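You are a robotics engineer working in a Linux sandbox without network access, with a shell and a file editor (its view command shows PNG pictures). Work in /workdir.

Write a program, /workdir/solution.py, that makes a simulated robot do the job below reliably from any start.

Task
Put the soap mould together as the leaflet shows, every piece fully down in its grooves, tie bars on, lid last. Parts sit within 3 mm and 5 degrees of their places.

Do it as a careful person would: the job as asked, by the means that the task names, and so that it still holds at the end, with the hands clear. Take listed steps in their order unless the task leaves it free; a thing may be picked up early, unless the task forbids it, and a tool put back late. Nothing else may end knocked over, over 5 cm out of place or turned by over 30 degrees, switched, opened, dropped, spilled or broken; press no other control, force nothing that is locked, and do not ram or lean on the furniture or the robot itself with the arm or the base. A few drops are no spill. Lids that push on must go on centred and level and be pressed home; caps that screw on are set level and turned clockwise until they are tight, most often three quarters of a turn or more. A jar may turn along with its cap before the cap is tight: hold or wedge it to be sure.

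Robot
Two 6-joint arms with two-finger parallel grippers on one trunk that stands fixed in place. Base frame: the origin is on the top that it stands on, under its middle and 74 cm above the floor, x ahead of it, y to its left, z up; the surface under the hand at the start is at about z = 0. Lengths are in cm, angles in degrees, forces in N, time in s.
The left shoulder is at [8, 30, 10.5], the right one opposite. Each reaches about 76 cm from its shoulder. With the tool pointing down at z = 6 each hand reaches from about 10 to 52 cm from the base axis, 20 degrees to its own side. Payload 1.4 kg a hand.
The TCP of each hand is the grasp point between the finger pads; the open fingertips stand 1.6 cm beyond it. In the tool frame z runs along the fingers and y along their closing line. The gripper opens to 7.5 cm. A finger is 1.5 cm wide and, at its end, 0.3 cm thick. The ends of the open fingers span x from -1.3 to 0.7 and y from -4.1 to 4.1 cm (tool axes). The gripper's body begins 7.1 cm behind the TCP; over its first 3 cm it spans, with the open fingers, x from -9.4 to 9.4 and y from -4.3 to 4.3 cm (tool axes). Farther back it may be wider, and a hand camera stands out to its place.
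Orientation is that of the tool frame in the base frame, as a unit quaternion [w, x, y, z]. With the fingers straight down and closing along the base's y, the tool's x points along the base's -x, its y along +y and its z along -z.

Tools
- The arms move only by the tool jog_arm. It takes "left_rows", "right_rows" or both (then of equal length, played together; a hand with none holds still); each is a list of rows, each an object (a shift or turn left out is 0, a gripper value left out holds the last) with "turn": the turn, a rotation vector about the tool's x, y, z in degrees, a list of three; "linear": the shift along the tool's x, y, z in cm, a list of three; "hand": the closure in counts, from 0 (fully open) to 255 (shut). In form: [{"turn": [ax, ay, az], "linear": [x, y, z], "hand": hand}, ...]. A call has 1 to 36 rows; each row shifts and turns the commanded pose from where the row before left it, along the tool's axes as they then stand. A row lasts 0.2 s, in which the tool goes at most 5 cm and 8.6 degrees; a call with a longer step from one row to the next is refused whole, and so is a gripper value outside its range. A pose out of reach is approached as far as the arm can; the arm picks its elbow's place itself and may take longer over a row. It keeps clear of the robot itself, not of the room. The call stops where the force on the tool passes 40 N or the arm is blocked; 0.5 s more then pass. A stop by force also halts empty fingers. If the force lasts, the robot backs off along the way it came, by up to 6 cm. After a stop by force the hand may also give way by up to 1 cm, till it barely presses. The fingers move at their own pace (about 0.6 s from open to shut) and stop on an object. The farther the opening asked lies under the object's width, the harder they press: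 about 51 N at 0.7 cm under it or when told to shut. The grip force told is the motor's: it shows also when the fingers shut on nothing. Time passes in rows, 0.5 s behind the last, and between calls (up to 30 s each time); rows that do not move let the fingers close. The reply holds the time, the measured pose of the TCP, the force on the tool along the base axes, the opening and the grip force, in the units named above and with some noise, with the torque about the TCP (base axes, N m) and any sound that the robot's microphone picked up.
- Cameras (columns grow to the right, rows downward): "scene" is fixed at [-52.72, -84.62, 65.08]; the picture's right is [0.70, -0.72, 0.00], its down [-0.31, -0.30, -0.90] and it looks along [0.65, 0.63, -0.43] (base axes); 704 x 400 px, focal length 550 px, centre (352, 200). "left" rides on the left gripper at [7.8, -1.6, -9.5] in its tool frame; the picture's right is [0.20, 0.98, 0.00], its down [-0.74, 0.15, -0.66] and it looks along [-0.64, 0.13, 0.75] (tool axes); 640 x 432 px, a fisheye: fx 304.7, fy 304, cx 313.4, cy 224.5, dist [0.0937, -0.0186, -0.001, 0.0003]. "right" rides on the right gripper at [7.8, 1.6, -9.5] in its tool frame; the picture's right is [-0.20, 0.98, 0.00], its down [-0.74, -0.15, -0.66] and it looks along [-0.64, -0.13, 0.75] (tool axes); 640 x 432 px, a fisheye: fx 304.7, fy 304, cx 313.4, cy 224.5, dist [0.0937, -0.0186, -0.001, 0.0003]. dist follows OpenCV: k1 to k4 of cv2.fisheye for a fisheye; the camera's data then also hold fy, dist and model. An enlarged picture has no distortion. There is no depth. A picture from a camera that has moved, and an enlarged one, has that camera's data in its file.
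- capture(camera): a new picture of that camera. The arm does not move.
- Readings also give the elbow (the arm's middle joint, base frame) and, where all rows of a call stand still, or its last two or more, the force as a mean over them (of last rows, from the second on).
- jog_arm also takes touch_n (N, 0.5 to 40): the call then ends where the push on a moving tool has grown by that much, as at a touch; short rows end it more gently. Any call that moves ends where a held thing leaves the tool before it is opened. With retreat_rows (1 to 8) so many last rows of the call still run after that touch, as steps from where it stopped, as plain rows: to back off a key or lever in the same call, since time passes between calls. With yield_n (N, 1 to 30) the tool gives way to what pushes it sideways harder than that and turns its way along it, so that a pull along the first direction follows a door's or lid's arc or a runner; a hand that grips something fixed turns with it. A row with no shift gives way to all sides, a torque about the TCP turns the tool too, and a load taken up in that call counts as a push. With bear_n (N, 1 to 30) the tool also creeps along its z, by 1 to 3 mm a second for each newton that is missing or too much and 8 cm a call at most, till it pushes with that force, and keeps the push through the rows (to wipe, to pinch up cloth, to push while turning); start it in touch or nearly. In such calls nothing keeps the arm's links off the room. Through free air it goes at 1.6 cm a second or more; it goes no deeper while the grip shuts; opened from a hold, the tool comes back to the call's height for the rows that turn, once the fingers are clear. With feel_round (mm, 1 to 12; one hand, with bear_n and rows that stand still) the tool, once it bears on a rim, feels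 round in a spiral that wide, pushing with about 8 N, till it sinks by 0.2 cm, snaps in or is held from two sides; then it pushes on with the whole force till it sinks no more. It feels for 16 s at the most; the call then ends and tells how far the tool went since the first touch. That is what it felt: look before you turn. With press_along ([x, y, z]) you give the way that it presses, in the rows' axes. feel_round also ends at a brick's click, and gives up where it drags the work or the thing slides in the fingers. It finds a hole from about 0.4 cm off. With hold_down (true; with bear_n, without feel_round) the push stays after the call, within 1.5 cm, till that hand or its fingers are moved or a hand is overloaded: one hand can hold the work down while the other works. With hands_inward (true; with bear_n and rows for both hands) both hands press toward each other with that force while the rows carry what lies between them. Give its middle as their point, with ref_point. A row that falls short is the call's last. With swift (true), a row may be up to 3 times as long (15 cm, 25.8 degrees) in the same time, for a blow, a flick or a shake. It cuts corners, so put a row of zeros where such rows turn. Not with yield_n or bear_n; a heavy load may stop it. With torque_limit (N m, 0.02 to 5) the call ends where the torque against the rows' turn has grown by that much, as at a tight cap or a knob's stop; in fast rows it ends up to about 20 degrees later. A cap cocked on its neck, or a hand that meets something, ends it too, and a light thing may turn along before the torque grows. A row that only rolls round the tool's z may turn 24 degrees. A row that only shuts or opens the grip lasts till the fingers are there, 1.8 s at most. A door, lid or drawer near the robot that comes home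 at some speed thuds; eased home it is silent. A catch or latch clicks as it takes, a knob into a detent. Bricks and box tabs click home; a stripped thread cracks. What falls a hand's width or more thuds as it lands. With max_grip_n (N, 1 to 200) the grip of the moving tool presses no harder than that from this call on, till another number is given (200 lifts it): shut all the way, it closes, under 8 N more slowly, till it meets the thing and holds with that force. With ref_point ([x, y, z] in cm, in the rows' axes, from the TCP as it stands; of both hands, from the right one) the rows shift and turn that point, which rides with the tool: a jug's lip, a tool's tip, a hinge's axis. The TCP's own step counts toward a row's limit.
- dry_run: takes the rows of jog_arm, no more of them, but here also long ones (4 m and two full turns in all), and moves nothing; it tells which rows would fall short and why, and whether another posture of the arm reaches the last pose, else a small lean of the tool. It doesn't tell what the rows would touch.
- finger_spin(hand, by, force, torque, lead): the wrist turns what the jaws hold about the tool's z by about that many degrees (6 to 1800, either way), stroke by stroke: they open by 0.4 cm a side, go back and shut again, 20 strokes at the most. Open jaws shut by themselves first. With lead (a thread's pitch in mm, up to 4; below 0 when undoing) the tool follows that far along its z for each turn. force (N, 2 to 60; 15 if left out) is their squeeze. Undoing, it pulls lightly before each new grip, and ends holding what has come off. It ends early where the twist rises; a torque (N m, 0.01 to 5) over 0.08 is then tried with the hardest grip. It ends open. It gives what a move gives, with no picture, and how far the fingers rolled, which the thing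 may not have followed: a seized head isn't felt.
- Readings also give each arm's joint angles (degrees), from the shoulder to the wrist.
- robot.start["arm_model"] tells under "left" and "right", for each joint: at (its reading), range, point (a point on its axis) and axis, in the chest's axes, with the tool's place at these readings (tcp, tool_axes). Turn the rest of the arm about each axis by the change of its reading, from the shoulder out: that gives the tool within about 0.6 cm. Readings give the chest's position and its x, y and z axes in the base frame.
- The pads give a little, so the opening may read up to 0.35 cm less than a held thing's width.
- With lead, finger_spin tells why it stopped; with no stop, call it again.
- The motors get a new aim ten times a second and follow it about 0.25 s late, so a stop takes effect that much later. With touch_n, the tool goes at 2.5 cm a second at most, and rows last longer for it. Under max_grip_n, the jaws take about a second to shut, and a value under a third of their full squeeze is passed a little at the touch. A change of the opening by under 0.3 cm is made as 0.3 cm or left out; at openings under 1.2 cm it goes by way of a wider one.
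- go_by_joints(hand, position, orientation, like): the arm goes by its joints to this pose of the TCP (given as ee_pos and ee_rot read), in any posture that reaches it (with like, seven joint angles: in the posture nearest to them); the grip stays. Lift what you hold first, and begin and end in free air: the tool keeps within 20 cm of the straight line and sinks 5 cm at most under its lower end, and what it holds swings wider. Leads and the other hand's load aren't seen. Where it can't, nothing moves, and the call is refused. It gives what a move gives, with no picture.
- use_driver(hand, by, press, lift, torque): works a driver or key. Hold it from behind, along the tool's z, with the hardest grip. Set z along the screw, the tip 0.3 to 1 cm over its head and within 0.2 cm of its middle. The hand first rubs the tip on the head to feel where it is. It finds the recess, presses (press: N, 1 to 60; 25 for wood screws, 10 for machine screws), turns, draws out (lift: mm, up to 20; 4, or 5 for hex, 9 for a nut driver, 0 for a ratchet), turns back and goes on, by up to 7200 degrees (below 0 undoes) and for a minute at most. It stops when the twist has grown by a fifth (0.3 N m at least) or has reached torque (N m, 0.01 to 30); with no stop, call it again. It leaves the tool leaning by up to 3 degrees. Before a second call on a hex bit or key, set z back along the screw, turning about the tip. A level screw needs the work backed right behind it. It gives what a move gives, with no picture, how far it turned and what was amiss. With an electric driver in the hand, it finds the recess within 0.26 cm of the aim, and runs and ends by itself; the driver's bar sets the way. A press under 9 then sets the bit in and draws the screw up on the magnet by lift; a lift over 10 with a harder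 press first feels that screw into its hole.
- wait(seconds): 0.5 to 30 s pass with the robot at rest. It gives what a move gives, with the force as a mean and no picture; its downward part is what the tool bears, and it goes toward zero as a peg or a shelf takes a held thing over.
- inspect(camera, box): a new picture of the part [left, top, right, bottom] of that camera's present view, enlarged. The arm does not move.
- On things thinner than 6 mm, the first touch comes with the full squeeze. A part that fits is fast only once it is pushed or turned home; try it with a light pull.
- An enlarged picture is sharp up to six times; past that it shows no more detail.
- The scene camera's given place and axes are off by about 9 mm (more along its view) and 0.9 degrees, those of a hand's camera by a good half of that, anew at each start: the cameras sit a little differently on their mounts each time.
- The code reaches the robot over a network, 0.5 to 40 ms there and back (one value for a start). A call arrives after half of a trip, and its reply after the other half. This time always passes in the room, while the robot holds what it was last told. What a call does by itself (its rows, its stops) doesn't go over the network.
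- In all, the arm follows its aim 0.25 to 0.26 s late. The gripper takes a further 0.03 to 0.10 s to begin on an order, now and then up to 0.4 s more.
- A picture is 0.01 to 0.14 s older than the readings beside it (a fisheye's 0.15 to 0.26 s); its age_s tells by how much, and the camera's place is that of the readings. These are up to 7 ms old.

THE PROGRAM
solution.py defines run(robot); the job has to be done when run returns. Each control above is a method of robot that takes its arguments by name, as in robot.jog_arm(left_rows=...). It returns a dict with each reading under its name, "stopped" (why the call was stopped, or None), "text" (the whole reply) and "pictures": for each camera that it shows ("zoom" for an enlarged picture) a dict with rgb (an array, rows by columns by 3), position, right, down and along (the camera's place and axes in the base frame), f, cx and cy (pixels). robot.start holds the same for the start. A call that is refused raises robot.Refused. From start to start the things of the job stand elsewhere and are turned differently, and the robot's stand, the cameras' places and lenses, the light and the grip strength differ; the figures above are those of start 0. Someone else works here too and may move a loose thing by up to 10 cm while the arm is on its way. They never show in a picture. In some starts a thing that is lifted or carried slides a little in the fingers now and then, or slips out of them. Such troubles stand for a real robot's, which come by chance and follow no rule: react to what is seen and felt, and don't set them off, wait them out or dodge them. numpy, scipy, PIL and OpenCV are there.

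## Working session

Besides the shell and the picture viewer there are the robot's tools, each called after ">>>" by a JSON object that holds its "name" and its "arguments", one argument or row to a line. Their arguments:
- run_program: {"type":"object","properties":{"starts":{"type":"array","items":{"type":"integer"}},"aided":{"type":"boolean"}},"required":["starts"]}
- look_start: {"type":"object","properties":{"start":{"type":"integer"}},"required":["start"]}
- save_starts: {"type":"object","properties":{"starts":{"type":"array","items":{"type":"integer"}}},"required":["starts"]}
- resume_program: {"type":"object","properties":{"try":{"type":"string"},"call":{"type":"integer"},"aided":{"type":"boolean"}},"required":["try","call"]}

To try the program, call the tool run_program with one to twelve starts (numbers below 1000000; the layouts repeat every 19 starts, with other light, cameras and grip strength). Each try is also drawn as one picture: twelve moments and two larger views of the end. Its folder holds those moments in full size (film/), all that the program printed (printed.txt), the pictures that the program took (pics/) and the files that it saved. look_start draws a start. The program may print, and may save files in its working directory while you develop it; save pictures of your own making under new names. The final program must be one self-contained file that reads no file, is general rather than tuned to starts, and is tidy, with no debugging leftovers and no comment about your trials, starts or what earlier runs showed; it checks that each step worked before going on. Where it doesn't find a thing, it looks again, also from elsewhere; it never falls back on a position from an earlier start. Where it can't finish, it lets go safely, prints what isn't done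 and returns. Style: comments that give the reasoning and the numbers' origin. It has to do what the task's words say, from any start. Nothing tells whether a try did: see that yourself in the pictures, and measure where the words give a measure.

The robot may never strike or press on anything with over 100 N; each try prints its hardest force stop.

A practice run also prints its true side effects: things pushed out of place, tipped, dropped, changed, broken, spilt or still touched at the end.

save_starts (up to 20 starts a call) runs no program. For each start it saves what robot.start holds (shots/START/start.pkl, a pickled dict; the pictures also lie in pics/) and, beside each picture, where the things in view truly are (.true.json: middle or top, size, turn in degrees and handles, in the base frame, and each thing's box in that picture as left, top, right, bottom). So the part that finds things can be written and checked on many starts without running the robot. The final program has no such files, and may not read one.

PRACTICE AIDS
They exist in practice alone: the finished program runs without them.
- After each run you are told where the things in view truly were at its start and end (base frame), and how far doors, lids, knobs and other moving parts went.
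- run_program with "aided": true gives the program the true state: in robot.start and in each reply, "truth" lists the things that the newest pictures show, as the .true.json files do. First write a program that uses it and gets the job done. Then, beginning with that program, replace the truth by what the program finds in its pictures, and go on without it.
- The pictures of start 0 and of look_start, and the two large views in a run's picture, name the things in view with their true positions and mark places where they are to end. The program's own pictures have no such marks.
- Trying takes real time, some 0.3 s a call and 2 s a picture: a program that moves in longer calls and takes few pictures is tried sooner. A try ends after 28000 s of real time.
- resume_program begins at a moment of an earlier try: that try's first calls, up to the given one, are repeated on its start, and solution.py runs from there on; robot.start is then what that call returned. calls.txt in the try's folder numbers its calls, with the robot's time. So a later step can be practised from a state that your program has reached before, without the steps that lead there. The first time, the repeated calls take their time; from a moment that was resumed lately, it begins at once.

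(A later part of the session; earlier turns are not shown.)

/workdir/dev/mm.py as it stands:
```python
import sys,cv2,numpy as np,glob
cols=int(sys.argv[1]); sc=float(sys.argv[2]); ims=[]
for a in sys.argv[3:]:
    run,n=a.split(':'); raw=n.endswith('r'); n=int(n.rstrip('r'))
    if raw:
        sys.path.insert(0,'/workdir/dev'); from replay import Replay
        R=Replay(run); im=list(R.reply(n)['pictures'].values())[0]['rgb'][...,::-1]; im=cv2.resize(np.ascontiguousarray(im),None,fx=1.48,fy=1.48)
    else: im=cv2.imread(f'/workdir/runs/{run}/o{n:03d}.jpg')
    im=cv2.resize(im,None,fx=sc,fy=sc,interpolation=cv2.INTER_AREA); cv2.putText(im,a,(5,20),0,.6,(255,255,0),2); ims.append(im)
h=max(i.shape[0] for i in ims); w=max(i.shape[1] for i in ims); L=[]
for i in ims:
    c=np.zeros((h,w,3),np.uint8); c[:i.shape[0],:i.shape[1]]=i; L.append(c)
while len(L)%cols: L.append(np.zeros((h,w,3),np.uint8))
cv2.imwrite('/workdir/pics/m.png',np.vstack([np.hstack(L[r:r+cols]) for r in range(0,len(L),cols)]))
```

View /workdir/pics/m.png

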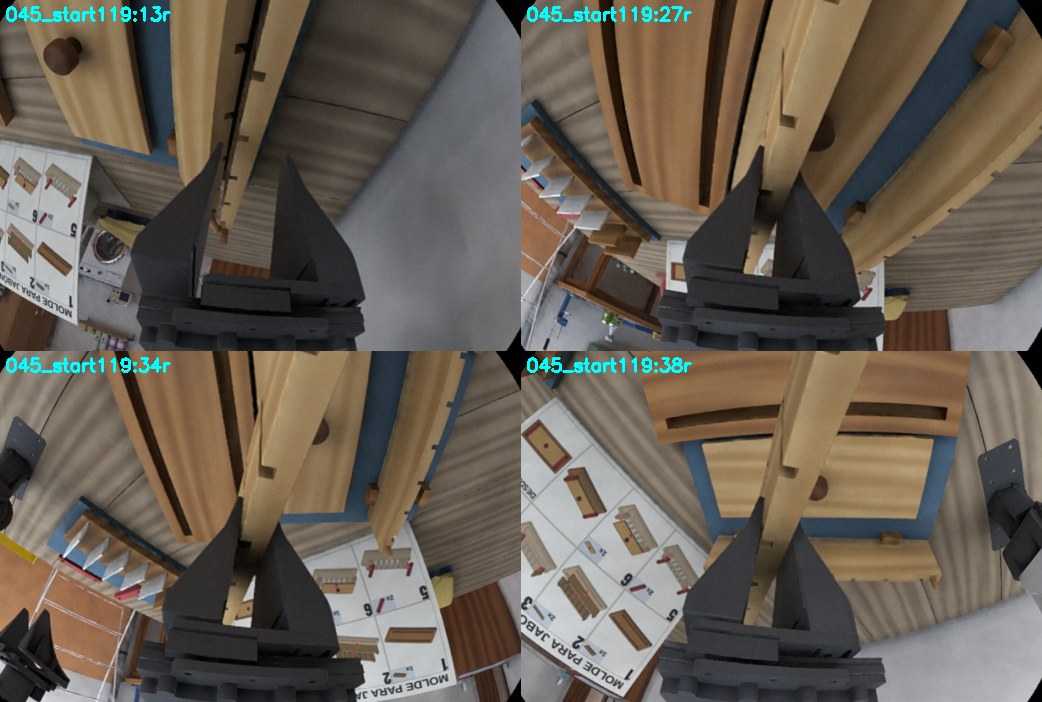

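```bash
cd /workdir && rm -f pics/m.png && python3 dev/mm.py 2 0.55 045_start119:13 045_start119:22 045_start119:27 045_start119:34 && cat src/h_scene.py
```

```text
# ---------------------------------------------------------------- the table and what is on it

SKY = 11.6  # the highest things, the pins, reach up to 10.6
LEAFLET_X = 49.0  # where the leaflet may begin
WALL_Y = 23.0  # the least distance from the stand's middle to the wall on its left
STILL, HALF_TURN, ON_EDGE = np.eye(4), turn(z=180), turn(x=90)
IN_HAND = spread(0.5, 0.05, 0.35, 0.4, 4, 0.4)  # the pads hold a part's faces, but it may slide along them
ON_EDGES = IN_HAND[[0, 2, 1, 3, 5, 4]]  # the same where they hold its top and bottom
ON_KNOB = spread(0.4, 0.4, 0.35, 4, 4, 5)  # a round knob squares nothing up


def by_edges(part):
    """Whether a held part has its top and bottom between the pads."""
    return abs(part.local[1, 2]) > 0.7


class Scene:
    """The things, and how the hands move over them and look at them."""

    def __init__(self, robot):
        self.world = world = World()
        self.left, self.right = Hand(world, robot, 'left'), Hand(world, robot, 'right')
        for hand in (self.left, self.right):  # the fingers in view tell how the camera sits
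            Fit(world, hand.camera, [Picture(robot.start['pictures'][hand.side])], hand.fingers).search().refine().accept()

        def parts(count, name, shape, paint):
            return [Thing(world, name, shape, paint) for _ in range(count)]
        self.base = Thing(world, 'base', base_shape(), 'beech')
        self.stand, self.rack = Thing(world, 'stand', stand_shape(), 'blue'), Thing(world, 'rack', rack_shape(), 'blue')
        self.lid = Thing(world, 'lid', lid_shape(), 'pine')
        self.sides = parts(2, 'side', side_shape(), 'pine')
        self.ends = parts(2, 'end board', plain(END_SIZE, 'beech', glare=0.7), 'beech')
        self.dividers = parts(5, 'divider', plain(DIVIDER_SIZE, 'white', bevel=0.06), 'white')
        self.ties = parts(2, 'tie bar', plain(TIE_SIZE, 'red', bevel=0.08), 'red')
        # The holders' slots, measured like the parts; the pictures have to confirm what stands in them.
        for side, y, facing in zip(self.sides, STAND_Y, (HALF_TURN, STILL)):
            side.put(self.stand, shift(0, y, BOARD_TOP) @ facing, spread(0.3, 0.1, 0.02, 0.3, 0.1, 0.3))
        for plate, x in zip(self.dividers + self.ends, RACK_X):
            plate.put(self.rack, shift(x, RACK_Y, BOARD_TOP) @ turn(z=90), spread(0.1, 0.1, 0.02, 0.5, 0.1, 0.5))
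        self.thin = self.sides + self.dividers + self.ends
        # Where each part can be put down. The rack's block is empty by the time that a tie bar is taken.
        self.homes = {part: (part.parent, part.rest) for part in self.thin}
        self.homes.update({tie: (self.rack, shift(0, RACK_Y, HOLDER_TOP)) for tie in self.ties})
        self.homes[self.lid] = self.stand, shift(0, -5.8, BOARD_TOP)
        self.handled, self.done, self.watcher, self.wall = set(), set(), None, None

    # ---- moving

    def other(self, hand):
        return self.right if hand is self.left else self.left

    def go(self, hand, *poses, **options):
        self.check(hand, hand.line(*poses, **options))

    def check(self, hand, stopped):
        if hand.held and hand.opening < hand.width / 2:
            part, hand.held = hand.held, None
            part.put(None, upright(part.pose), np.zeros(6))
            raise Slip(part)
        if stopped:
            raise Jam(f'the {hand.side} arm was stopped ({stopped})')

    def off_wall(self, hand, tool):
        """Whether the fingers, the camera and the wrist, each about 5 cm round, keep 3 cm from the wall."""
        wrist = hand.chain(hand.solve(tool)[0])[2][4]
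        return max(wrist[1], tool[1, 3], (tool @ hand.camera.local)[1, 3]) + 8 < self.wall

    def raised(self, hand, tool):
        """This pose, lifted till the hand and its load pass over everything."""
        lowest = min(tool[2, 3] - 1.8, apply(tool, BODY)[:, 2].min())
        if hand.held:
            corners = apply(tool @ hand.held.local, hand.held.shape.corners)
            lowest = min(lowest, corners[:, 2].min() - 1.0)  # it may sink in the grip
        return shift(z=max(SKY + 2 * (self.lid.parent is self.base) - lowest, 0)) @ tool

    def rise(self, hand, inward=0):
        """Beyond 39 cm from the arm's foot the wrist can't keep its lean while rising, unless it also comes inward."""
        out = (hand.pose[:3, 3] - hand.points[0]) * (1, 1, 0)
        goal = pose(p=-np.clip(np.linalg.norm(out) - 39, 0, inward) * unit(out)) @ self.raised(hand, hand.pose)
        if goal[2, 3] > hand.pose[2, 3] + 0.5:
            self.go(hand, goal)

    def fly(self, hand, goal, opening=None):
        self.rise(hand)
        self.check(hand, hand.swing(self.raised(hand, goal), opening=opening))
        if hand.pose[2, 3] > goal[2, 3] + 1:
            self.go(hand, goal)
        hand.trim()

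    def outlook(self, hand, bearing):
        """From here the camera sees the table from about 12 to 50 cm out."""
        return shift(*hand.points[0, :2]) @ turn(z=bearing) @ shift(17, 0, 20) @ aimed(15)

    def park(self, hand):
        self.watcher = None if hand is self.watcher else self.watcher
        self.fly(hand, self.outlook(hand, 20 if hand is self.left else -20), FULL_OPENING)

    def vantages(self, hand, spot, count):
        """So many poses within reach that show a spot well, from directions far apart. The picture
        is free of the fingers from 11 to 41 degrees over its middle."""
        out = np.asarray(spot)[:2] - hand.points[0, :2]
        poses = [shift(*hand.points[0, :2]) @ turn(z=np.arctan2(out[1], out[0]) / DEG + aside) @ shift(reach, 0, z)
                 @ aimed(lean) @ turn(z=roll) for aside in range(-30, 31, 15) for reach in range(14, 47, 4)
                 for z, lean in ((16, 7), (18, 20)) for roll in (0, 45, -45, 90, -90)]
        cameras = np.array(poses) @ hand.camera.local
        sights = spot - cameras[:, :3, 3]
        right, down, ahead = np.einsum('ni,nij->jn', sights, cameras[:, :3, :3])
        costs = (np.square(np.arctan2(right, ahead) / (20 * DEG)) + np.square((np.arctan2(down, ahead) / DEG + 18) / 8)
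                 + np.linalg.norm(sights, axis=1) / 8)
        chosen, apart = [], np.full(len(poses), 35.0)
        while len(chosen) < count and costs.min() < 7:
            k = np.argmin(np.where(costs < 7, costs - apart / 8, np.inf))
            costs[k] = np.inf
            if poses[k][0, 3] < LEAFLET_X and hand.reaches(poses[k]) and self.off_wall(hand, poses[k]):
                chosen.append(poses[k])
                apart = np.minimum(apart, np.linalg.norm(unit(sights) - unit(sights[k]), axis=1) / DEG)
        return chosen

    def watch(self, hand):
        """Posts a free hand beside the mould, where its camera sees all that the held lid hides from the other one."""
        if self.watcher is None:
            self.fly(hand, self.base.pose @ shift(0, -19, 25) @ turn(z=90) @ aimed(42), 0)
            self.watcher = hand

    # ---- looking

    def seek(self, hand, things, rounds, last=None):
        """Looks from one round of poses after the other, till the pictures of a round show all the things."""
        for views in filter(None, rounds):
            pictures, marks = [], []
            for view in views:
                self.fly(hand, self.raised(hand, view), None if hand.held else FULL_OPENING)
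                pictures += hand.look(least=150).pictures  # a corner of a thing is easily taken for another
                marks.append(hand.camera.mark())
            for picture, mark in zip(pictures, marks):
                picture.offset = inv(hand.camera.pose) @ mark.pose
            if all(thing.known or discover(hand, pictures, thing, *self.ways_to_lie(thing), self.falls(thing, last))
                   for thing in things):
                return True
        return False

    def ways_to_lie(self, thing):
        if thing in (self.base, self.stand, self.rack):
            return [STILL] if thing is self.base else [STILL, HALF_TURN], [(0, 0.02)]
        rests = [(0, 0.1), (BOARD_TOP, 0.1), (BOARD_TOP / 2, 0.8)] + [(HOLDER_TOP, 0.4)] * (thing in self.handled)
        if thing in self.sides:  # its outline doesn't tell which way it faces; only its falls do
            return [], []
        return [STILL] if thing is self.lid else [STILL, ON_EDGE], rests

    def falls(self, thing, last):
        """The poses that a thing may have come to from its last one. A thin part may stand in its slot
        or on it, be caught in it by a corner or by an edge, or have fallen over."""
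        if last is None or thing not in self.thin:
            return [] if last is None else [last]
        board, home = self.homes[thing]
        depth = HOLDER_TOP - BOARD_TOP
        tilt = depth / thing.shape.size[0] / DEG
        ways_in = [STILL, shift(z=depth), *[way for sign in (-1, 1) for way in (
            shift(z=depth / 2) @ turn(y=sign * tilt), shift(z=depth - 0.6) @ turn(x=sign * 18), shift(z=depth - 0.4) @ turn(x=sign * 36))]]
        return [last, *[board.pose @ home @ way for way in ways_in], *toppled(thing, upright(last))]

    def survey(self):
        left, right = self.left, self.right
        for hand, things, bearings in ((left, [self.base], (-50, -70, -30)), (left, [self.stand, self.lid], (20, 0, 35, -20)),
                                       (right, [self.base], (55,)), (right, [self.rack], (0, 15, -15))):
            if not self.seek(hand, things, [[self.outlook(hand, bearing)] for bearing in bearings]):
                raise Trouble('not found: ' + ', '.join(thing.name for thing in things if not thing.known))
        self.wall = self.stand.pose[1, 3] + WALL_Y

    def find_again(self, hand, thing):
        """Seeks a thing from three sides of its last place, and then over all of the table that the hand overlooks."""
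        if self.watcher:
            self.park(self.watcher)
        sign = 1 if hand is self.left else -1
        spots = [(x, sign * y, 0) for x, y in ((35, 40), (18, 37), (50, 36), (35, 52), (32, 15), (32, -5), (15, 12))]
        before, last = (thing.parent, thing.rest), None
        if thing.known:
            last = thing.pose
            spots.insert(0, apply(last, thing.shape.middle))
        for other in self.thin:  # what fell may have tipped its neighbours in their slots
            other.loosen(spread(0.03, 0.05, 0, 3, 0, 0.3) * (thing in self.thin and other.parent in (self.stand, self.rack)))
        thing.forget()
        if not self.seek(hand, [thing], (self.vantages(hand, spot, 3) for spot in spots), last):
            thing.put(*before, np.zeros(6))  # good enough for letting go
            raise Trouble(f'the {thing.name} was not found')
        if thing in self.thin:
            board, home = self.homes[thing]
            off = inv(board.pose @ home) @ thing.pose
            if np.abs(off[1:3, 3]).max() < 0.4 and gap(STILL, off)[1] < 10:  # it is in its slot
                thing.put(board, inv(board.pose) @ thing.pose, spread(0.05, 0.05, 0.02, 0.5, 0.1, 0.3))

    def reconsider(self, hand, picture, part, guesses, doubt):
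        """Moves a part to the best of some guesses, if that fits the picture clearly better than
        its present pose does. It is fitted by itself, as the many edges behind it would drown that."""
        world = self.world

        def attempt(guess):
            part.put(part.parent, guess, doubt)
            return Fit(world, hand.camera, [picture], [part]).search(tries=600).refine()

        def merit(fit):
            share, count = fit.support()
            fit.undo()
            return count * (share - 0.5)
        fit = Fit(world, hand.camera, [picture], [part]).refine((3.0, 1.8))
        share, count = fit.support()
        least = merit(fit) + 0.1 * count + 5
        if share > 0.85:
            return
        before = part.rest, world.state.copy(), world.cover.copy()
        merits = [merit(attempt(guess)) for guess in guesses]
        if max(merits) > least:
            attempt(guesses[np.argmax(merits)]).accept()
        else:
            part.rest, world.state, world.cover = before

    def look_in_hand(self, hand, eye, picture):
        """A held part may have sunk and tipped between the pads. The eye is the hand that took the picture."""
        guesses = [pose(p=-drop * hand.pose[2, :3]) @ turn(y=tilt) @ hand.gripped
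                   for drop in (0.2, 0.8, 1.4) for tilt in (0, -7, 7, -14, 14)]
        self.reconsider(eye, picture, hand.held, guesses, self.play_in_hand(hand.held))

    def play_in_hand(self, part):
        return ON_KNOB if part is self.lid else ON_EDGES if by_edges(part) else IN_HAND

    def look_at_mould(self, hand, *spots, slips=False):
        """Everything that the held part touches gives way a little, so each look starts with new doubt."""
        self.base.loosen(spread(0.05, 0.05, 0, 0, 0, 0.15))
        for side in self.sides:
            if side.parent is self.base:
                side.loosen(spread(0.03, 0.02, 0, 1, 0, 0.05))
        if self.watcher:
            self.lid.loosen(ON_KNOB / 4)
            spots = [(self.lid, (x, 0, LID_SIZE[2])) for x in around(0, LID_SIZE[0])]
        eye = self.watcher or hand
        picture = eye.capture()
        if slips:
            self.look_in_hand(hand, eye, picture)
        fit = eye.look(*spots, size=5, picture=picture)
        if self.watcher:
            hand.look()
        return fit
```

View /workdir/pics/m.png

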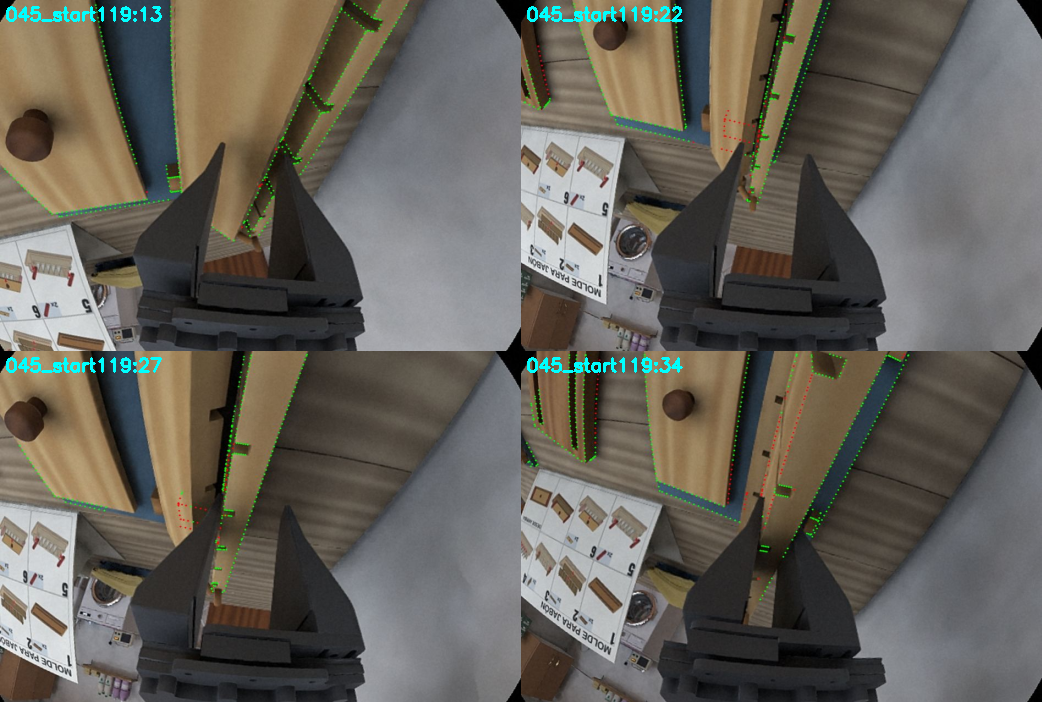

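```bash
cd /workdir && cat src/e_hand.py
```

```text
# ---------------------------------------------------------------- the arms

JOINTS = [0, 1, 3, 4, 5, 6]  # of the seven readings the third never moves
BACKLASH = np.array([0.11, 0.035, 0.01, 0.01, 0.04, 0.035]) * DEG  # how far a moving link trails its reading
DEAD_BAND = 0.2 * DEG  # how far the first joint's link trails its command, at least
FIRST_JOINT, LAST_JOINT = np.eye(6)[[0, 5]]
# The first joint follows small steps; the others stick and then jump by half a degree. So a
# correction uses the first of these sets of joints that will do.
JOINT_SETS = np.array([[1, 0, 0, 0, 0, 0], [1, 0, 0, 0, 0, 1], [1, 1, 1, 1, 0, 0], [1, 1, 1, 1, 0, 1], [1, 1, 1, 1, 1, 1]])
FULL_OPENING = 7.5
FRICTION = 9.0  # N; in free air the force reads up to 7
# Sizes of the arm's errors: the joints' zeros, their sag for each N m, the seat of the whole arm,
# and a slack of the tool that changes from move to move.
SLACK = spread(0.07, 0.07, 0.07, 0.17, 0.17, 0.17)
ARM_DOUBT = np.r_[np.full(6, 1.8 * DEG), np.array([0.1, 0.15, 0.15, 0.7, 0.7, 0.5]) * DEG,
                  spread(0.7, 0.4, 0.4, 0.5, 0.9, 0.5), SLACK]
FINGERS, PALM = (finger_shape(-1), finger_shape(1)), palm_shape()
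BODY = np.array([(x, y, -7.1) for x in np.linspace(-9.4, 9.4, 11) for y in np.linspace(-4.3, 4.3, 5)])


class Trouble(Exception):
    """A step did not come out as it should."""


class Jam(Trouble):
    """The hand or its load has met something that is in the way."""


class Slip(Trouble):
    """The held part has left the fingers."""

    def __init__(self, part):
        super().__init__(f'the {part.name} slipped out')
        self.part = part


def aimed(lean):
    """A tool that points down and leans ahead along x, with its camera behind it."""
    return turn(y=180 - lean)


def read_pose(position, quaternion):
    w, vector = quaternion[0], np.array(quaternion[1:], float)
    return pose(rot(2 * np.arctan2(np.linalg.norm(vector), w) * unit(vector)), position)


def row(start, end):
    step = to_twist(inv(start) @ end)
    return {'linear': step[:3].tolist(), 'turn': (step[3:] / DEG).tolist()}


def camera_pose(data):
    return pose(nearest_rotation(np.array([data['right'], data['down'], data['along']]).T), data['position'])


class Hand:
    """One arm. Its poses are true ones: the readings with the learned errors added."""

    def __init__(self, world, robot, side):
        self.world, self.robot, self.side = world, robot, side
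        model, chest = robot.start['arm_model'][side], np.array(robot.start['chest position'])
        self.home, self.points = np.array(model['at'])[JOINTS] * DEG, np.array(model['point'])[JOINTS] + chest
        self.axes, self.limits = unit(np.array(model['axis'])[JOINTS]), np.array(model['range'])[JOINTS].T * DEG
        self.home_tool = pose(nearest_rotation(np.array(model['tool_axes']).T), model['tcp'] + chest)
        self.foot = shift(*self.points[0])
        self.at = world.reserve(ARM_DOUBT)
        self.slack = slice(self.at.stop - 6, self.at.stop)

        self.reading = read_pose(robot.start[side + '_ee_pos'], robot.start[side + '_ee_rot'])
        self.command, self.joints = self.reading, self.home
        self.lead, self.trail = 0.0, np.eye(4)  # what the command has beyond the tool: in the first joint, and else
        self.held, self.width, self.gripped = None, 0.0, None  # a part, and its width and pose when it was taken
        self.camera = Thing(world, side + ' camera')
        self.camera.put(self, inv(self.reading) @ camera_pose(robot.start['pictures'][side]),
                        spread(0.35, 0.35, 0.8, 0.5, 0.5, 0.5))
        self.fingers = [Thing(world, side + ' finger', shape, 'grip') for shape in FINGERS]
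        self.palm = Thing(world, side + ' palm', PALM, 'grip')
        self.palm.put(self, np.eye(4), np.zeros(6))
        self.read(robot.start)

    # ---- geometry

    def chain(self, joints):
        """The tool's pose at these joint angles, and the joints' axes and points."""
        R, p, axes, points = np.eye(3), np.zeros(3), [], []
        for axis, point, angle in zip(self.axes, self.points, joints - self.home):
            axes.append(R @ axis)
            points.append(R @ point + p)
            R = R @ rot(axis * angle)
            p = points[-1] - R @ point
        return pose(R, p) @ self.home_tool, np.array(axes), np.array(points)

    def loads(self, joints):
        """The torques of the arm's weight (N m), from rough masses of its links."""
        tool, axes, points = self.chain(joints)
        middles = np.array([points[0], points[1:3].mean(0), points[2:4].mean(0), points[3], points[4],
                            apply(tool, (-3.5, 0, -9))])
        weights = np.array([0, 13, 10, 4.5, 4, 7])[:, None] * -UP / 100
        return np.array([np.cross(middles[j:] - points[j], weights[j:]).sum(0) @ axes[j] for j in range(6)])

    def inverse(self, goal, joints, limits):
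        """Joint angles for a pose of the bare model, and by how much they miss it (cm; 3 degrees count as one)."""
        scale = np.array([1, 1, 1, 20, 20, 20])
        for _ in range(40):
            tool, axes, points = self.chain(joints)
            miss = scale * np.r_[goal[:3, 3] - tool[:3, 3], rotvec(goal[:3, :3] @ tool[:3, :3].T)]
            slope = scale[:, None] * np.c_[np.cross(axes, tool[:3, 3] - points), axes].T
            pinned = np.where(joints <= limits[0], miss @ slope < 0, (joints >= limits[1]) & (miss @ slope > 0))
            slope[:, pinned] = 0
            step = np.linalg.solve(slope.T @ slope + 0.1 * np.eye(6), miss @ slope)
            joints = np.clip(joints + step / max(1, np.abs(step).max() / 0.4), *limits)
            if np.abs(step).max() < 1e-4:
                break
        return joints, np.linalg.norm(miss)

    def errors(self):
        zeros, sag, seat, slack = self.world.state[self.at].reshape(4, 6)
        return zeros, sag, self.foot @ from_twist(seat) @ inv(self.foot), from_twist(slack)

    def true_pose(self, joints):
        zeros, sag, seat, slack = self.errors()
        return seat @ self.chain(joints + zeros + sag * self.load)[0] @ slack

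    @property
    def pose(self):
        return self.true_pose(self.joints)

    def slope(self):
        zeros, sag = self.errors()[:2]
        tool, axes, points = self.chain(self.joints + zeros + sag * self.load)
        by_joint = np.c_[np.cross(axes, tool[:3, 3] - points) @ tool[:3, :3], axes @ tool[:3, :3]].T
        slope = np.zeros((6, len(self.world.state)))
        slope[:, self.at] = np.c_[by_joint, by_joint * self.load, carry(inv(tool) @ self.foot), np.eye(6)]
        return slope

    def solve(self, goal, near=None, margin=0.7):
        """The joint readings that bring the tool to a true pose, and by how much they miss it."""
        zeros, sag, seat, slack = self.errors()
        if near is None:
            out = goal[:3, 3] - self.points[0]
            bearing = np.arctan2(out[1], out[0])
            near = np.r_[bearing, self.home[1:5], np.clip(wrap(bearing / DEG - heading(goal) + 180), -110, 110) * DEG]
        limits = self.limits + np.array([[margin], [-margin]]) * DEG
        for _ in range(2):
            error = zeros + sag * self.loads(near)
            joints, miss = self.inverse(inv(seat) @ goal @ inv(slack), near + error, limits + error)
            near = joints - error
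        return near, miss

    def reaches(self, *poses, margin=3.0):
        return all(self.solve(goal, margin=margin)[1] < 0.05 for goal in poses)

    def strain(self, goal):
        """How near the joints' limits a pose takes the arm: 0 in the middle of their ranges, over 1 at a limit."""
        joints, miss = self.solve(goal)
        return 100 * miss + np.power(2 * (joints - self.limits.mean(0)) / np.ptp(self.limits, axis=0), 4).sum()

    def clear(self, tool):
        """Whether the arm can come down into this pose without meeting itself. That is in question
        only near its own foot, and there the robot's dry run tells, for a pose 5 mm nearer still."""
        out = (tool[:3, 3] - self.points[0]) * (1, 1, 0)
        if np.linalg.norm(out) > 26:
            return True
        above, down = (self.solve(pose(p=z * UP - 0.5 * unit(out)) @ tool)[0] for z in (10, 0))
        path = [*np.linspace(self.joints, above, 5)[1:], down]
        poses = [self.command, *[self.chain(joints)[0] for joints in path]]
        text = self.robot.dry_run(**{self.side + '_rows': list(map(row, poses, poses[1:]))})['text']
        return not re.search(rf'fall short: row [\d, ]*{len(path)} ', text)

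    def room(self, tool, opening, apart=()):
        """The least distance of the hand in this pose from the table and from things."""
        fingers = [shape.points[::6] + (0, sign * opening / 2, 0) for sign, shape in zip((-1, 1), FINGERS)]
        points = apply(tool, np.vstack([BODY, *fingers]))
        return min(points[:, 2].min(), self.world.room(points, apart))

    # ---- readings

    def place(self, reading):
        """Takes in a new reading of the tool. The farther it has moved, the less of its slack is known."""
        distance, angle = gap(self.reading, reading)
        keep = np.exp(-0.005 - distance / 20 - angle / 40)
        self.world.loosen(self.slack, SLACK * np.sqrt(1 - keep ** 2), keep)
        self.reading, self.motors = reading, self.inverse(reading, self.motors, self.limits + [[-1], [1]])[0]
        self.joints = np.clip(self.joints, self.motors - BACKLASH, self.motors + BACKLASH)
        self.load = self.loads(self.joints)

    def read(self, reply):
        self.motors = np.array(reply[self.side + '_joint angles'])[JOINTS] * DEG
        self.place(read_pose(reply[self.side + '_ee_pos'], reply[self.side + '_ee_rot']))
        self.opening, self.squeeze = reply[self.side + '_width'], reply[self.side + '_finger_force']
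        self.force = np.array(reply[self.side + '_wrist_force'])
        for sign, finger in zip((-1, 1), self.fingers):
            finger.put(self, shift(y=sign * self.opening / 2), spread(0.02, 0.02, 0.02, 0, 0, 0))

    def capture(self):
        data = self.robot.capture(camera=self.side)['pictures'][self.side]
        self.place(camera_pose(data) @ inv(self.camera.rest))
        return Picture(data)

    def enlarge(self, picture, spot, size):
        """An enlarged picture of size cm round a point, or None if the camera doesn't show that."""
        seen = apply(inv(self.camera.pose), spot)
        pixel = picture.project(seen)
        if seen[2] < 1 or not picture.shows(pixel, 15):
            return None
        half = np.clip(picture.f[0] * size / 2 / np.linalg.norm(seen), 50, 110)
        middle = np.clip(pixel, half, picture.size - half)
        box = [int(v) for v in np.r_[middle - half, middle + half]]
        return Picture(self.robot.inspect(camera=self.side, box=box)['pictures']['zoom'])

    def look(self, *spots, size=8.0, picture=None, least=0):
        """Improves the world from a new picture, and from enlarged ones round spots (thing, point).
        Returns the fit; things that are not where they were thought to be have no say in it.
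        With fewer edge points than least, nothing is changed."""
        pictures = [picture or self.capture()]
        traced = [thing for thing in self.world.known() if thing.paint != 'grip']
        fit = self.agree(pictures, traced)
        closer = [p for p in (self.enlarge(pictures[0], apply(spot[0].pose, spot[1]), size) for spot in spots) if p]
        if closer and fit.traced:
            fit.pictures = pictures + closer
            fit.refine((3.0, 1.8))
        if fit.support()[1] < least:
            fit.undo()
        else:
            fit.accept()
        return fit

    def agree(self, pictures, traced):
        """The fit of as many of these things as agree with the pictures."""
        while True:
            fit = Fit(self.world, self.camera, pictures, traced).explore()
            wrong = [thing for thing in traced if fit.belief(thing) < 0.3]
            if not wrong:
                return fit
            fit.undo()
            traced = [thing for thing in traced if thing not in wrong]

    # ---- motion

    def trim(self):
        """Learns what friction and sag now keep the tool from its command. This is for free air only."""
        here = self.chain(self.joints + self.lead * FIRST_JOINT)[0]
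        if gap(here, self.command)[0] > 2.5:  # too much for friction: the robot has cut the command short
            self.command = here
        self.trail = inv(here) @ self.command

    def play(self, path, opening=None, **options):
        """Moves through joint readings, a row each."""
        rows = []
        for last, joints in zip([self.joints, *path], path):
            self.lead = np.clip(self.lead + 10 * (joints[0] - last[0]), -DEAD_BAND, DEAD_BAND)
            rows.append(self.chain(joints + self.lead * FIRST_JOINT)[0] @ self.trail)
        return self.send(rows, opening, **options)

    def send(self, commands, opening=None, rest=1, **options):
        """Sends commanded poses as rows. Returns why the arm stopped early, or None."""
        rows = []
        for command in commands:
            distance, angle = gap(self.command, command)
            count = int(max(distance / 4.8, angle / 8.3)) + 1  # a row's limits are 5 cm and 8.6 degrees
            for between in [blend(self.command, command, (k + 1) / count) for k in range(count)]:
                rows.append(row(self.command, between))
                self.command = between
        rows += [{} for _ in range(rest)]
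        if opening is not None:
            rows[0]['hand'] = int(round(255 * (1 - opening / FULL_OPENING)))
        for first in range(0, len(rows), 36):
            reply = self.robot.jog_arm(**{self.side + '_rows': rows[first:first + 36]}, **options)
            self.read(reply)
            if reply['stopped']:
                self.command = self.reading
                return reply['stopped']

    def course(self, poses, pace, start=None):
        """Joint readings along straight lines through true poses, at pace cm a row."""
        path, last = [self.joints], self.pose if start is None else start
        for goal in poses:
            distance, angle = gap(last, goal)
            count = int(max(distance / pace, angle / (2 * pace))) + 1
            for k in range(count):
                path.append(self.solve(blend(last, goal, (k + 1) / count), path[-1])[0])
            last = goal
        return path[1:]

    def line(self, *poses, pace=2.0, **options):
        return self.play(self.course(poses, pace), **options)

    def swing(self, goal, pace=3.0, **options):
        """Goes a long way: evenly in the joints, which keeps within their ranges, and between
        poses that point down with an even change of height and lean."""
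        start, end = self.pose, self.solve(goal)[0]
        distance, angle = gap(start, goal)
        count = int(max(distance / pace, angle / (2 * pace), np.abs(end - self.joints).max() / DEG / 8)) + 1
        path = []
        for share in np.arange(1, count + 1) / count:
            joints = self.joints + share * (end - self.joints)
            if max(start[2, 2], goal[2, 2]) < -0.6:
                over = blend(inv(upright(start)) @ start, inv(upright(goal)) @ goal, share)
                joints = self.solve(upright(self.true_pose(joints)) @ over, joints)[0]
            path.append(joints)
        return self.play(path, **options)

    def hop(self, joints, moved=JOINT_SETS[-1]):
        """Goes to these readings from 1 cm above, and with the last joint from one side. Friction
        then holds the joints back alike each time, and as it will when the tool is lowered."""
        above = self.solve(shift(z=1) @ self.true_pose(joints), joints)[0]
        detour = moved * ((above - joints) * [0, 1, 1, 1, 0, 0] - 1.2 * DEG * LAST_JOINT)
        return self.play([joints + share * detour for share in (1, 1, 0.5, 0)] if detour.any() else [joints])

    def steer(self, errors, tries=5):
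        """Corrects the pose in free air till all of errors(pose of the tool) are under 1. If it meets
        something on the way down, it takes back what it had put down to friction, and says False."""
        trail = self.trail
        for _ in range(tries):
            now = errors(self.pose)
            if np.abs(now).max() < 1:
                break
            slope = np.array([errors(self.true_pose(self.joints + 1e-3 * e)) - now for e in np.eye(6)]).T / 1e-3
            for moved in JOINT_SETS:
                step = np.linalg.solve((slope * moved).T @ (slope * moved) + 100 * np.eye(6), -now @ slope * moved)
                if np.abs(now + slope @ step).max() < 0.95:
                    break
            self.trim()
            self.hop(np.clip(self.joints + step, *self.limits), moved)
            if self.force[2] > FRICTION:
                self.trail = trail
                self.relax()
                return False
        self.trim()
        return True

    def relax(self):
        """Stops pushing against whatever the hand has met."""
        self.play([self.joints])

    def grip(self, opening, **options):
        self.send([], opening, rest=6, **options)
```

```bash
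cd /workdir && cat src/j_job.py src/z_run.py src/g_seat.py
```

```text
# ---------------------------------------------------------------- the job

# Here the sides point away from the left shoulder and the cross pieces away from the right one.
# Lowering a part then moves only joints that don't shift it across its groove.
BEST_PLACE = shift(27, 6) @ turn(z=-32)
POLE_RADIUS = 5.0  # the foot of the robot's trunk


class Job(Handling):
    # ---- the base

    def base_room(self, place):
        """The least distance of the base in this place from other things, the trunk and the arms' feet."""
        outline = self.base.shape.points[::25] * [1, 1, 0]
        points = apply(place, np.vstack([outline + z * UP for z in (0.7, 2.0)]))
        feet = [(np.zeros(2), POLE_RADIUS), (self.left.points[0, :2], 9.0), (self.right.points[0, :2], 9.0)]
        return min(self.world.room(points, self.base.family()), LEAFLET_X + 4 - points[:, 0].max(),
                   *[np.linalg.norm(points[:, :2] - middle, axis=1).min() - radius for middle, radius in feet])

    def workable(self, place):
        plates = [place @ shift(x, 0, z) @ turn(z=90) @ turn(y=slant) @ plate_grasp(self.ends[0])
                  for x in (-PIN_X, PIN_X) for z, slant in ((BASE_SIZE[2], 0), (MOULD_TOP + 2, 10), (SKY, 0))]
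        sides = [place @ shift(0, y, z) @ turn(y=4) @ SIDE_GRASP for y in (-GROOVE_Y, GROOVE_Y) for z in (0, SKY + 1)]
        return self.right.reaches(*plates) and self.left.reaches(*sides)

    def choose_way(self):
        """The stops on the way to the place nearest to the best one that the base can be slid to:
        straight or with a bend, and if possible 2 cm from everything, as the soft arm strays by about one."""
        def cost(place):
            distance, angle = gap(place, BEST_PLACE)
            return distance + angle / 3

        def free(way, least):
            return all(self.base_room(blend(start, end, k / 8)) > least for start, end in zip([now, *way], way) for k in range(1, 9))
        now = upright(self.base.pose)
        if cost(now) < 4 and self.workable(now):
            return [now]
        places = [shift(x, y) @ BEST_PLACE @ turn(z=angle) for x in np.arange(-6, 7, 1.5) for y in np.arange(-9, 7, 1.5)
                  for angle in range(-24, 45, 4)]
        for spare, place in product((2.0, 1.0, 0.3), sorted(places, key=cost)):
            if self.base_room(place) > spare + 0.5 and self.workable(place):
                bends = [[shift(x, y) @ blend(now, place, 0.5)] for x, y in product((0, -3, 3), (0, -2, 2)) if x or y]
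                for bend in [[], *bends]:
                    if free([*bend, place], min(self.base_room(now), spare) - 0.3):
                        return [*bend, place]
        return [now]

    def bring_base(self):
        """Slides the base, held by a rim, to where both arms work well on it."""
        base = self.base
        for _ in range(5):
            if abs(wrap(heading(base.pose) - heading(BEST_PLACE))) > 90:  # both its ends are alike
                base.put(None, base.pose @ HALF_TURN, spread(0.3, 0.3, 0.02, 0.1, 0.1, 1))
            way = self.choose_way()
            if within(base.pose, way[-1], 1.5, 4):
                break
            rim = (GROOVE_Y + (SIDE_SIZE[1] + PLAY) / 2 + BASE_SIZE[1] / 2) / 2
            holds = [(hand, shift(0, y, 3.2) @ flip @ aimed(0)) for hand in (self.left, self.right)
                     for y in (-rim, rim) for flip in (STILL, HALF_TURN)]

            def strain(hold):
                solved = [hold[0].solve(stop @ hold[1], margin=5) for stop in (base.pose, blend(base.pose, way[-1], 0.5), *way)]
                return sum(1000 * miss for _, miss in solved) + max(abs(joints[5]) for joints, _ in solved)
            hand, grasp = min(holds, key=strain)
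            if self.approach(hand, base, grasp, 3.2):
                self.drag(hand, way)
            else:
                self.find_again(hand, base)
            self.park(hand)
        if not self.workable(upright(base.pose)):
            raise Trouble('the base could not be brought within reach of both arms')

    def drag(self, hand, way):
        """Friction holds the soft arm back by centimetres, so its command is led by what it lags."""
        base, lead = self.base, np.zeros(6)
        hand.grip(0)
        grasp = inv(base.pose) @ hand.pose
        for step in range(40 * (hand.opening > 1)):
            if within(base.pose, way[-1], 1, 2.5):
                break
            if way[1:] and within(base.pose, way[0], 2, 5):
                way = way[1:]
            distance, angle = gap(base.pose, way[0])
            wanted = hand.solve(blend(base.pose, way[0], 1 / max(distance / 1.5, angle / 4, 1)) @ grasp, hand.joints)[0]
            stopped = hand.send([hand.chain(joints + lead)[0] for joints in ((hand.joints + wanted) / 2, wanted)], rest=0)
            lead = 0.95 * (lead + 0.7 * (wanted - hand.joints))
            base.put(None, upright(hand.pose @ inv(grasp)), spread(0.5, 0.5, 0.03, 0.3, 0.3, 3))
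            if stopped or hand.opening < 1:
                break
            if step % 3 == 2:
                hand.look()
                grasp = upright(inv(base.pose) @ hand.pose @ inv(grasp)) @ grasp
        hand.relax()
        hand.grip(3.2)
        self.go(hand, shift(z=8) @ hand.pose)
        base.loosen(spread(0.5, 0.5, 0, 0, 0, 3))
        if not hand.look().confirms(base):
            self.find_again(hand, base)

    # ---- the pieces

    def across(self, x, z):
        """The seat of a cross piece: between the tops of the two sides as they now stand."""
        near, far = sorted((apply(side.pose, (x * np.sign(side.local[0, 0]), 0, SIDE_SIZE[2])) for side in self.sides),
                           key=lambda point: apply(inv(self.base.pose), point)[1])
        return shift(*(near + far)[:2] / 2, z) @ turn(z=np.arctan2(*(far - near)[1::-1]) / DEG)

    def sits(self, hand, part, place):
        """Whether a part that was let go has its place on the base. One picture may mistake a height
        for a distance, so where it says no, the hand looks from two more places."""
        left, here = inv(self.base.pose) @ part.pose, hand.pose
        for aside in (0, 5, -5):
            if aside:
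                self.fly(hand, self.raised(hand, here @ shift(y=aside)))
            part.put(self.base, place, spread(0.15, 0.1, 0.05, 1, 0.3, 0.7))
            fit = self.look_at_mould(hand)
            self.reconsider(self.watcher or hand, fit.pictures[0], part, [left, shift(z=1) @ place], spread(0.3, 0.15, 0.5, 1.5, 3, 1))
            distance, angle = gap(place, part.local)
            if fit.confirms(part) and distance < 0.4 and angle < 3.5 and standoff(part, inv(place) @ part.local) < 0.25:
                return True
        return False

    def fit(self, hand, parts, take, spare, seat, half, enter):
        """Takes one of some alike parts, puts it in and makes sure that it sits right, or else does it again."""
        def on_base(part):
            return part.known and (np.abs(apply(inv(self.base.pose) @ part.pose, part.shape.middle)) < np.divide(BASE_SIZE, 2))[:2].all()
        parts = [part for part in parts if part not in self.done]
        for attempt in range(5):
            try:
                if not hand.held:  # a part that lies wrongly on the mould is in the way of all others
                    take(hand, list(filter(on_base, parts)) or parts, spare)
                part, seating = hand.held, Seating(self, hand, seat, half, attempt)
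                if not enter(seating):
                    raise Jam(f'the {part.name} would not go in')
                # A part that sticks is let go all the same: pulling it would bring the mould up with it.
                seating.down()
            except Jam as jam:
                print('Trying again:', jam)
                self.rise(hand)
                continue
            except Slip as slip:
                print('Trying again:', slip)
                self.park(self.other(hand))
                self.find_again(hand, slip.part)
                continue
            place = inv(self.base.pose) @ seat() @ seating.flip
            self.release(hand, spare)
            if self.sits(hand, part, place):
                return self.done.add(part)
            print(f'Trying again: the {part.name} does not sit right')
        raise Trouble(f'the {parts[0].name} could not be put in')

    def fit_side(self):
        def groove():  # its slots have to face the middle
            return self.base.pose @ shift(0, -GROOVE_Y * np.sign(self.left.held.local[0, 0]), GROOVE_FLOOR)
        self.fit(self.left, self.sides, self.take_thin, 2.2, groove, SIDE_SIZE[0] / 2, seat_side)

    def fit_plate(self, plates, x):
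        self.fit(self.right, plates, self.take_thin, 1.8, partial(self.across, x, BASE_SIZE[2]), END_SIZE[0] / 2, seat_plate)

    def tie_grasp(self, tie, x):
        """A grasp for a bar as it lies, or None. Far out the wrist has to roll towards the arm.
        Near its own foot it can't lean ahead, and then may not reach over the mould."""
        top = top_face(tie)

        def grasps(alongs, leans):
            return [top @ flip @ shift(along, 0, -0.6) @ turn(x=roll) @ shift(z=z) @ aimed(lean)
                    for roll in (0, 8, -8, 16, -16) for along in alongs for z in (1.2, 1.6)
                    for lean in leans for flip in (STILL, HALF_TURN)]
        grasp = self.best_grasp(self.right, tie, grasps((0, -1.5, 1.5, -3, 3), (20, 14, 28)), 1.6, self.tie_places(x))
        if grasp is None:
            grasp = self.best_grasp(self.right, tie, grasps((0, 2.5, -2.5, 4.5, -4.5), (10, 0, -8)), 1.6)
        return grasp

    def tie_places(self, x):
        return [self.across(x, MOULD_TOP) @ flip for flip in (STILL, HALF_TURN)]

    def take_tie(self, x, hand, ties, spare):
        """A bar that comes up on edge, or in a grasp that won't do, is laid on the rack and taken again."""
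        for _ in range(3):
            self.take(hand, ties, lambda tie: self.tie_grasp(tie, x), spare)
            tie = hand.held
            if not by_edges(tie) and self.delivers(hand, inv(tie.local), self.tie_places(x)):
                return
            # Let go 50 degrees over, a bar on edge is well past the 34 at which it balances.
            self.put_back(hand, 50 * by_edges(tie))
            ties = [tie]
        raise Trouble('the tie bar could not be taken flat')

    def fit_tie(self, x):
        self.seek(self.right, self.ties, [[self.outlook(self.right, -12)]])
        self.fit(self.right, self.ties, partial(self.take_tie, x), 1.6, partial(self.across, x, MOULD_TOP), GROOVE_Y, seat_tie)

    def fit_lid(self):
        # Held crosswise, the lid leaves the camera a view of both tie bars. The fingertips go down to 3 mm over it.
        grasps = [flip @ turn(z=angle) @ shift(z=3.45) @ aimed(lean) for lean in (15, 25)
                  for angle in (-70, -50, -30, -10, 10, 30, 50, 70) for flip in (STILL, HALF_TURN)]

        def seat():
            return self.base.pose @ shift(z=MOULD_TOP - PLUG_SIZE[2])

        def take(hand, lids, spare):
            self.take(hand, lids, lambda lid: self.best_grasp(hand, lid, grasps, spare, [seat(), seat() @ HALF_TURN]), spare)
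        self.fit(self.left, [self.lid], take, 3.0, seat, LID_SIZE[0] / 2, seat_lid)

    def steps(self):
        """The leaflet's steps in their order, each with its name."""
        return [('finding the parts', self.survey), ('placing the base', self.bring_base),
                *[('side', self.fit_side)] * 2,
                ('clearing the left hand', partial(self.park, self.left)),
                *[('end board', partial(self.fit_plate, self.ends, x)) for x in (-END_X, END_X)],
                *[('divider', partial(self.fit_plate, self.dividers, k * SLOT_PITCH)) for k in range(-2, 3)],
                *[('tie bar', partial(self.fit_tie, x)) for x in (-PIN_X, PIN_X)],
                ('clearing the right hand', partial(self.park, self.right)),
                ('lid', self.fit_lid),
                *[(f'clearing the {hand.side} hand', partial(self.park, hand)) for hand in (self.left, self.right)]]

    def let_go(self, hand):
        """Puts down what the hand holds, and takes it out of the way."""
        hand.relax()
        if hand.held:
            self.put_back(hand, 0)
        hand.grip(min(hand.opening + 1, FULL_OPENING))
        self.park(hand)


def run(robot):
    job = Job(robot)
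    steps = job.steps()
    for k, (name, step) in enumerate(steps):
        try:
            step()
        except Exception as trouble:  # whatever the cause, the hands have to let go safely
            print(f'Stopped: {trouble}. Not done:', ', '.join(name for name, _ in steps[k:]))
            break
    else:
        print('The soap mould is put together.')
        return
    for hand in (job.left, job.right):
        try:
            job.let_go(hand)
        except Exception as trouble:
            print(f'The {hand.side} hand could not be cleared: {trouble}.')
# ---------------------------------------------------------------- putting a held part into its place
# The arm is too soft to slide a part that it presses on, and a blocked part must not be forced.
# So a part is lined up by eye just above its place and lowered lightly. If it doesn't sink, it
# is lifted and tried again a little aside. A slant lets one corner go in before the other.


def standoff(part, where):
    """The height of the highest corner of a part's underside."""
    return apply(where, part.shape.corners * (1, 1, 0))[:, 2].max()


class Seating:
    """Poses are the held part's in the frame of its seat, both turned so that x points away from
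    the camera: the part has a far end at +x and a near end at -x."""

    def __init__(self, job, hand, seat, half, attempt):
        self.job, self.hand, self.part, self.seat, self.attempt = job, hand, hand.held, seat, attempt
        self.flip = turn(z=180 * (self.part.local[0, 0] > 0))
        self.far, self.middle, self.near = np.outer([half, 0, -half], [1, 0, 0])
        self.in_view = True  # whether the pictures show enough of the part to tell a slip
        self.seen = None  # the command at the last look

    def now(self, tool=None):
        return inv(self.seat()) @ (self.hand.pose if tool is None else tool) @ self.part.local @ self.flip

    def at(self, end):
        return apply(self.now(), end)

    def tool(self, target):
        return self.seat() @ target @ self.flip @ inv(self.part.local)

    def slanted(self, end, x, z, slant, far_y=0.0, near_y=0.0):
        """The pose with this end moved by x and z, the far end sloping down, and the ends moved aside."""
        aside = shift(y=(far_y + near_y) / 2) @ turn(z=(far_y - near_y) / (2 * self.far[0]) / DEG)
        return aside @ shift(end[0] + x, 0, z) @ turn(y=slant) @ shift(-end[0])

    def move(self, *targets, pace):
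        self.job.go(self.hand, *map(self.tool, targets), pace=pace)

    def look(self, *ends):
        if self.seen is not self.hand.command:
            self.seen = self.hand.command
            self.job.look_at_mould(self.hand, *[(self.part, apply(self.flip, end)) for end in ends], slips=self.in_view)

    def arrive(self, height):
        """Brings the part high over its place, and makes sure that the mould is still there."""
        job, hand = self.job, self.hand
        for sought in (False, True, True):
            job.fly(hand, self.tool(height))
            if self.part is job.lid:
                job.watch(job.other(hand))
            if job.base in job.look_at_mould(hand, slips=True).traced or sought and job.base in hand.look().traced:
                return
            job.find_again(hand, job.base)
        raise Trouble('the mould does not stay in its place')

    def align(self, target, far_limits, near_limits, ends=()):
        """Corrects till a picture shows both ends within their limits of the target, or for a while."""
        def errors(tool):
            now = self.now(tool)
            off = apply(now, [self.far, self.near]) - apply(target, [self.far, self.near])
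            return np.r_[(off / [far_limits, near_limits]).ravel(), now[2, 1] / (1.3 * DEG)]
        free = self.hand.steer(lambda tool: errors(tool) / 1.5, 3)
        for _ in range(4 * free):
            self.look(*ends)
            done = np.abs(errors(self.hand.pose)).max() < 1
            free = self.hand.steer(errors)
            if done or not free:
                break
        if not free:
            raise Jam(f'the {self.part.name} met something before it was lined up')

    def hover(self, target):
        self.job.check(self.hand, self.hand.hop(self.hand.solve(self.tool(target), self.hand.joints)[0]))

    def sinks(self, end, rim, *steps, depth=0.5):
        """Lowers the part from where it is, and tells whether this end got so deep under the rim.
        Friction alone may hold it back by 7 mm, so an end that has begun to go in is led farther."""
        targets = [step @ self.now() for step in steps]
        for path in (targets, [shift(z=-0.5) @ targets[-1]]):
            self.move(*path, pace=0.4)
            if self.at(end)[2] < rim - 0.2:
                self.look()  # the readings don't show it if the part has turned in the fingers
            if not rim - depth < self.at(end)[2] < rim - 0.2:
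                break
        return self.at(end)[2] < rim - depth

    def down(self):
        """Lowers a part that has entered, in steps. It is led 3 mm too far, which the soft arm turns into a few newtons."""
        for wiggle in (0.0, 1.5, -1.5):
            height = self.now()[2, 3]
            for z in np.linspace(height, -0.3, int(max(height, 0) / 1.8) + 2)[1:]:
                self.move(shift(z=z) @ turn(y=wiggle), pace=0.5)
                if self.now()[2, 3] > z + 0.8:
                    break
            else:
                return
            self.move(shift(z=0.5) @ self.now(), pace=0.3)


def seat_side(seating):
    """The far corner goes into the groove short of its end. Sliding it up to that end brings the
    near corner over the groove, and the walls guide the lower edge as it comes level."""
    s, rim = seating, BASE_SIZE[2] - GROOVE_FLOOR
    s.arrive(s.slanted(s.far, -0.8, rim + 4, 4))
    for y in (0, 0.06, -0.06, 0, 0.12, -0.12, 0.18, -0.18):  # steps under the 1 mm of play
        above = s.slanted(s.far, -0.8, rim + 0.7, 4, y, y)
        s.hover(above)
        s.align(above, (0.4, 0.035, 0.3), (0.4, 0.15, 0.6))
        if s.sinks(s.far, rim, shift(z=-rim - 0.5)):
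            break
    else:
        return False
    for push in (0.3, 0.6, 0.9):
        s.move(s.slanted(s.far, push, 0.2, 4), s.slanted(s.far, push, 0.1, 1), s.slanted(s.far, 0.1, -0.2, 0), pace=0.3)
        s.look()
        if s.at(s.near)[2] < rim - 0.5:
            return True
        s.move(s.slanted(s.far, 0.0, 0.0, 4), pace=0.4)
    return False


def seat_plate(seating):
    """The far corner goes into its slot first. The loose far side then leans away by up to 5 mm,
    which leaves the near corner a wide way in, 3 mm short of its slot's bottom."""
    s, rim = seating, GROOVE_FLOOR + SIDE_SIZE[2] - BASE_SIZE[2]
    s.arrive(shift(z=rim + 3))
    # A corner that was too far back may have sunk beside the side, so a new attempt begins farther ahead.
    for x, y in ((0, 0), (0, 0.07), (-0.25, -0.07), (-0.25, 0.03), (-0.1, 0.14), (-0.1, -0.14), (-0.45, 0)):
        above = s.slanted(s.far, x - 0.2 + 0.2 * (s.attempt % 2), rim + 0.5, 10, y, y)
        s.hover(above)
        s.align(above, (0.13, 0.04, 0.25), (0.3, 0.1, 0.5), [s.far])
        if s.sinks(s.far, rim, shift(z=-1.1), shift(0.3 - x, 0, -1.65), depth=0.7):
            break
    else:
        return False
    s.in_view, far_y = False, y
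    for k, (x, y) in enumerate(((0, 0), (0, 0.07), (0.25, -0.07), (0.4, 0.02), (0.25, 0.14), (0.25, -0.14))):
        above = s.slanted(s.near, x + 0.25, rim + 0.5, 10, far_y, y)
        if k:
            s.hover(above)
        s.align(above, (1.0, 0.1, 0.7), (1.0, 0.04, 0.4))
        if s.at(s.far)[2] > rim - 0.3:
            break
        if s.sinks(s.near, rim, shift(z=-1.5)):
            s.move(s.slanted(s.near, 0.1, rim - 2.2, 0), pace=0.4)
            return True
    return False


def seat_tie(seating):
    """The pins' chamfers catch a hole from 2 mm off, so the bar goes onto both at once."""
    s, rim = seating, GROOVE_FLOOR + PIN_TOP - MOULD_TOP
    s.arrive(shift(z=rim + 3))
    for x, y in ((0, 0), (-0.2, 0), (0.2, 0), (0, 0.15), (0, -0.15), (-0.4, 0), (0.4, 0)):
        above = shift(x, y, rim + 0.5)
        s.hover(above)
        s.align(above, (0.1, 0.07, 0.3), (0.1, 0.07, 0.3))
        if s.sinks(s.middle, rim, shift(z=-1.6)):
            return True
    return False


def seat_lid(seating):
    """The tie bars leave the lid 3 mm at each end, and the mould leaves its plug 2 mm all round. So it
    is lined up over the bars, and once more between them. It may tip on its knob: every corner has to sink."""
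    s, limits = seating, (0.1, 0.07, 0.25)
    s.arrive(shift(z=TIE_SIZE[2] + 3))
    for x, y in ((0, 0), (0, 0), (0.12, 0), (-0.12, 0), (0, 0.12), (0, -0.12)):
        s.hover(shift(x, y, TIE_SIZE[2] + 0.6))
        for rim, over, under in ((TIE_SIZE[2], 0.6, 0.7), (PLUG_SIZE[2], 0.4, 0.7)):
            s.align(shift(x, y, rim + over), limits, limits)
            s.move(shift(z=rim - under - s.now()[2, 3]) @ s.now(), pace=0.3)
            s.look()
            if standoff(s.part, s.now()) > rim - 0.2:
                break
        else:
            return True
    return False
```

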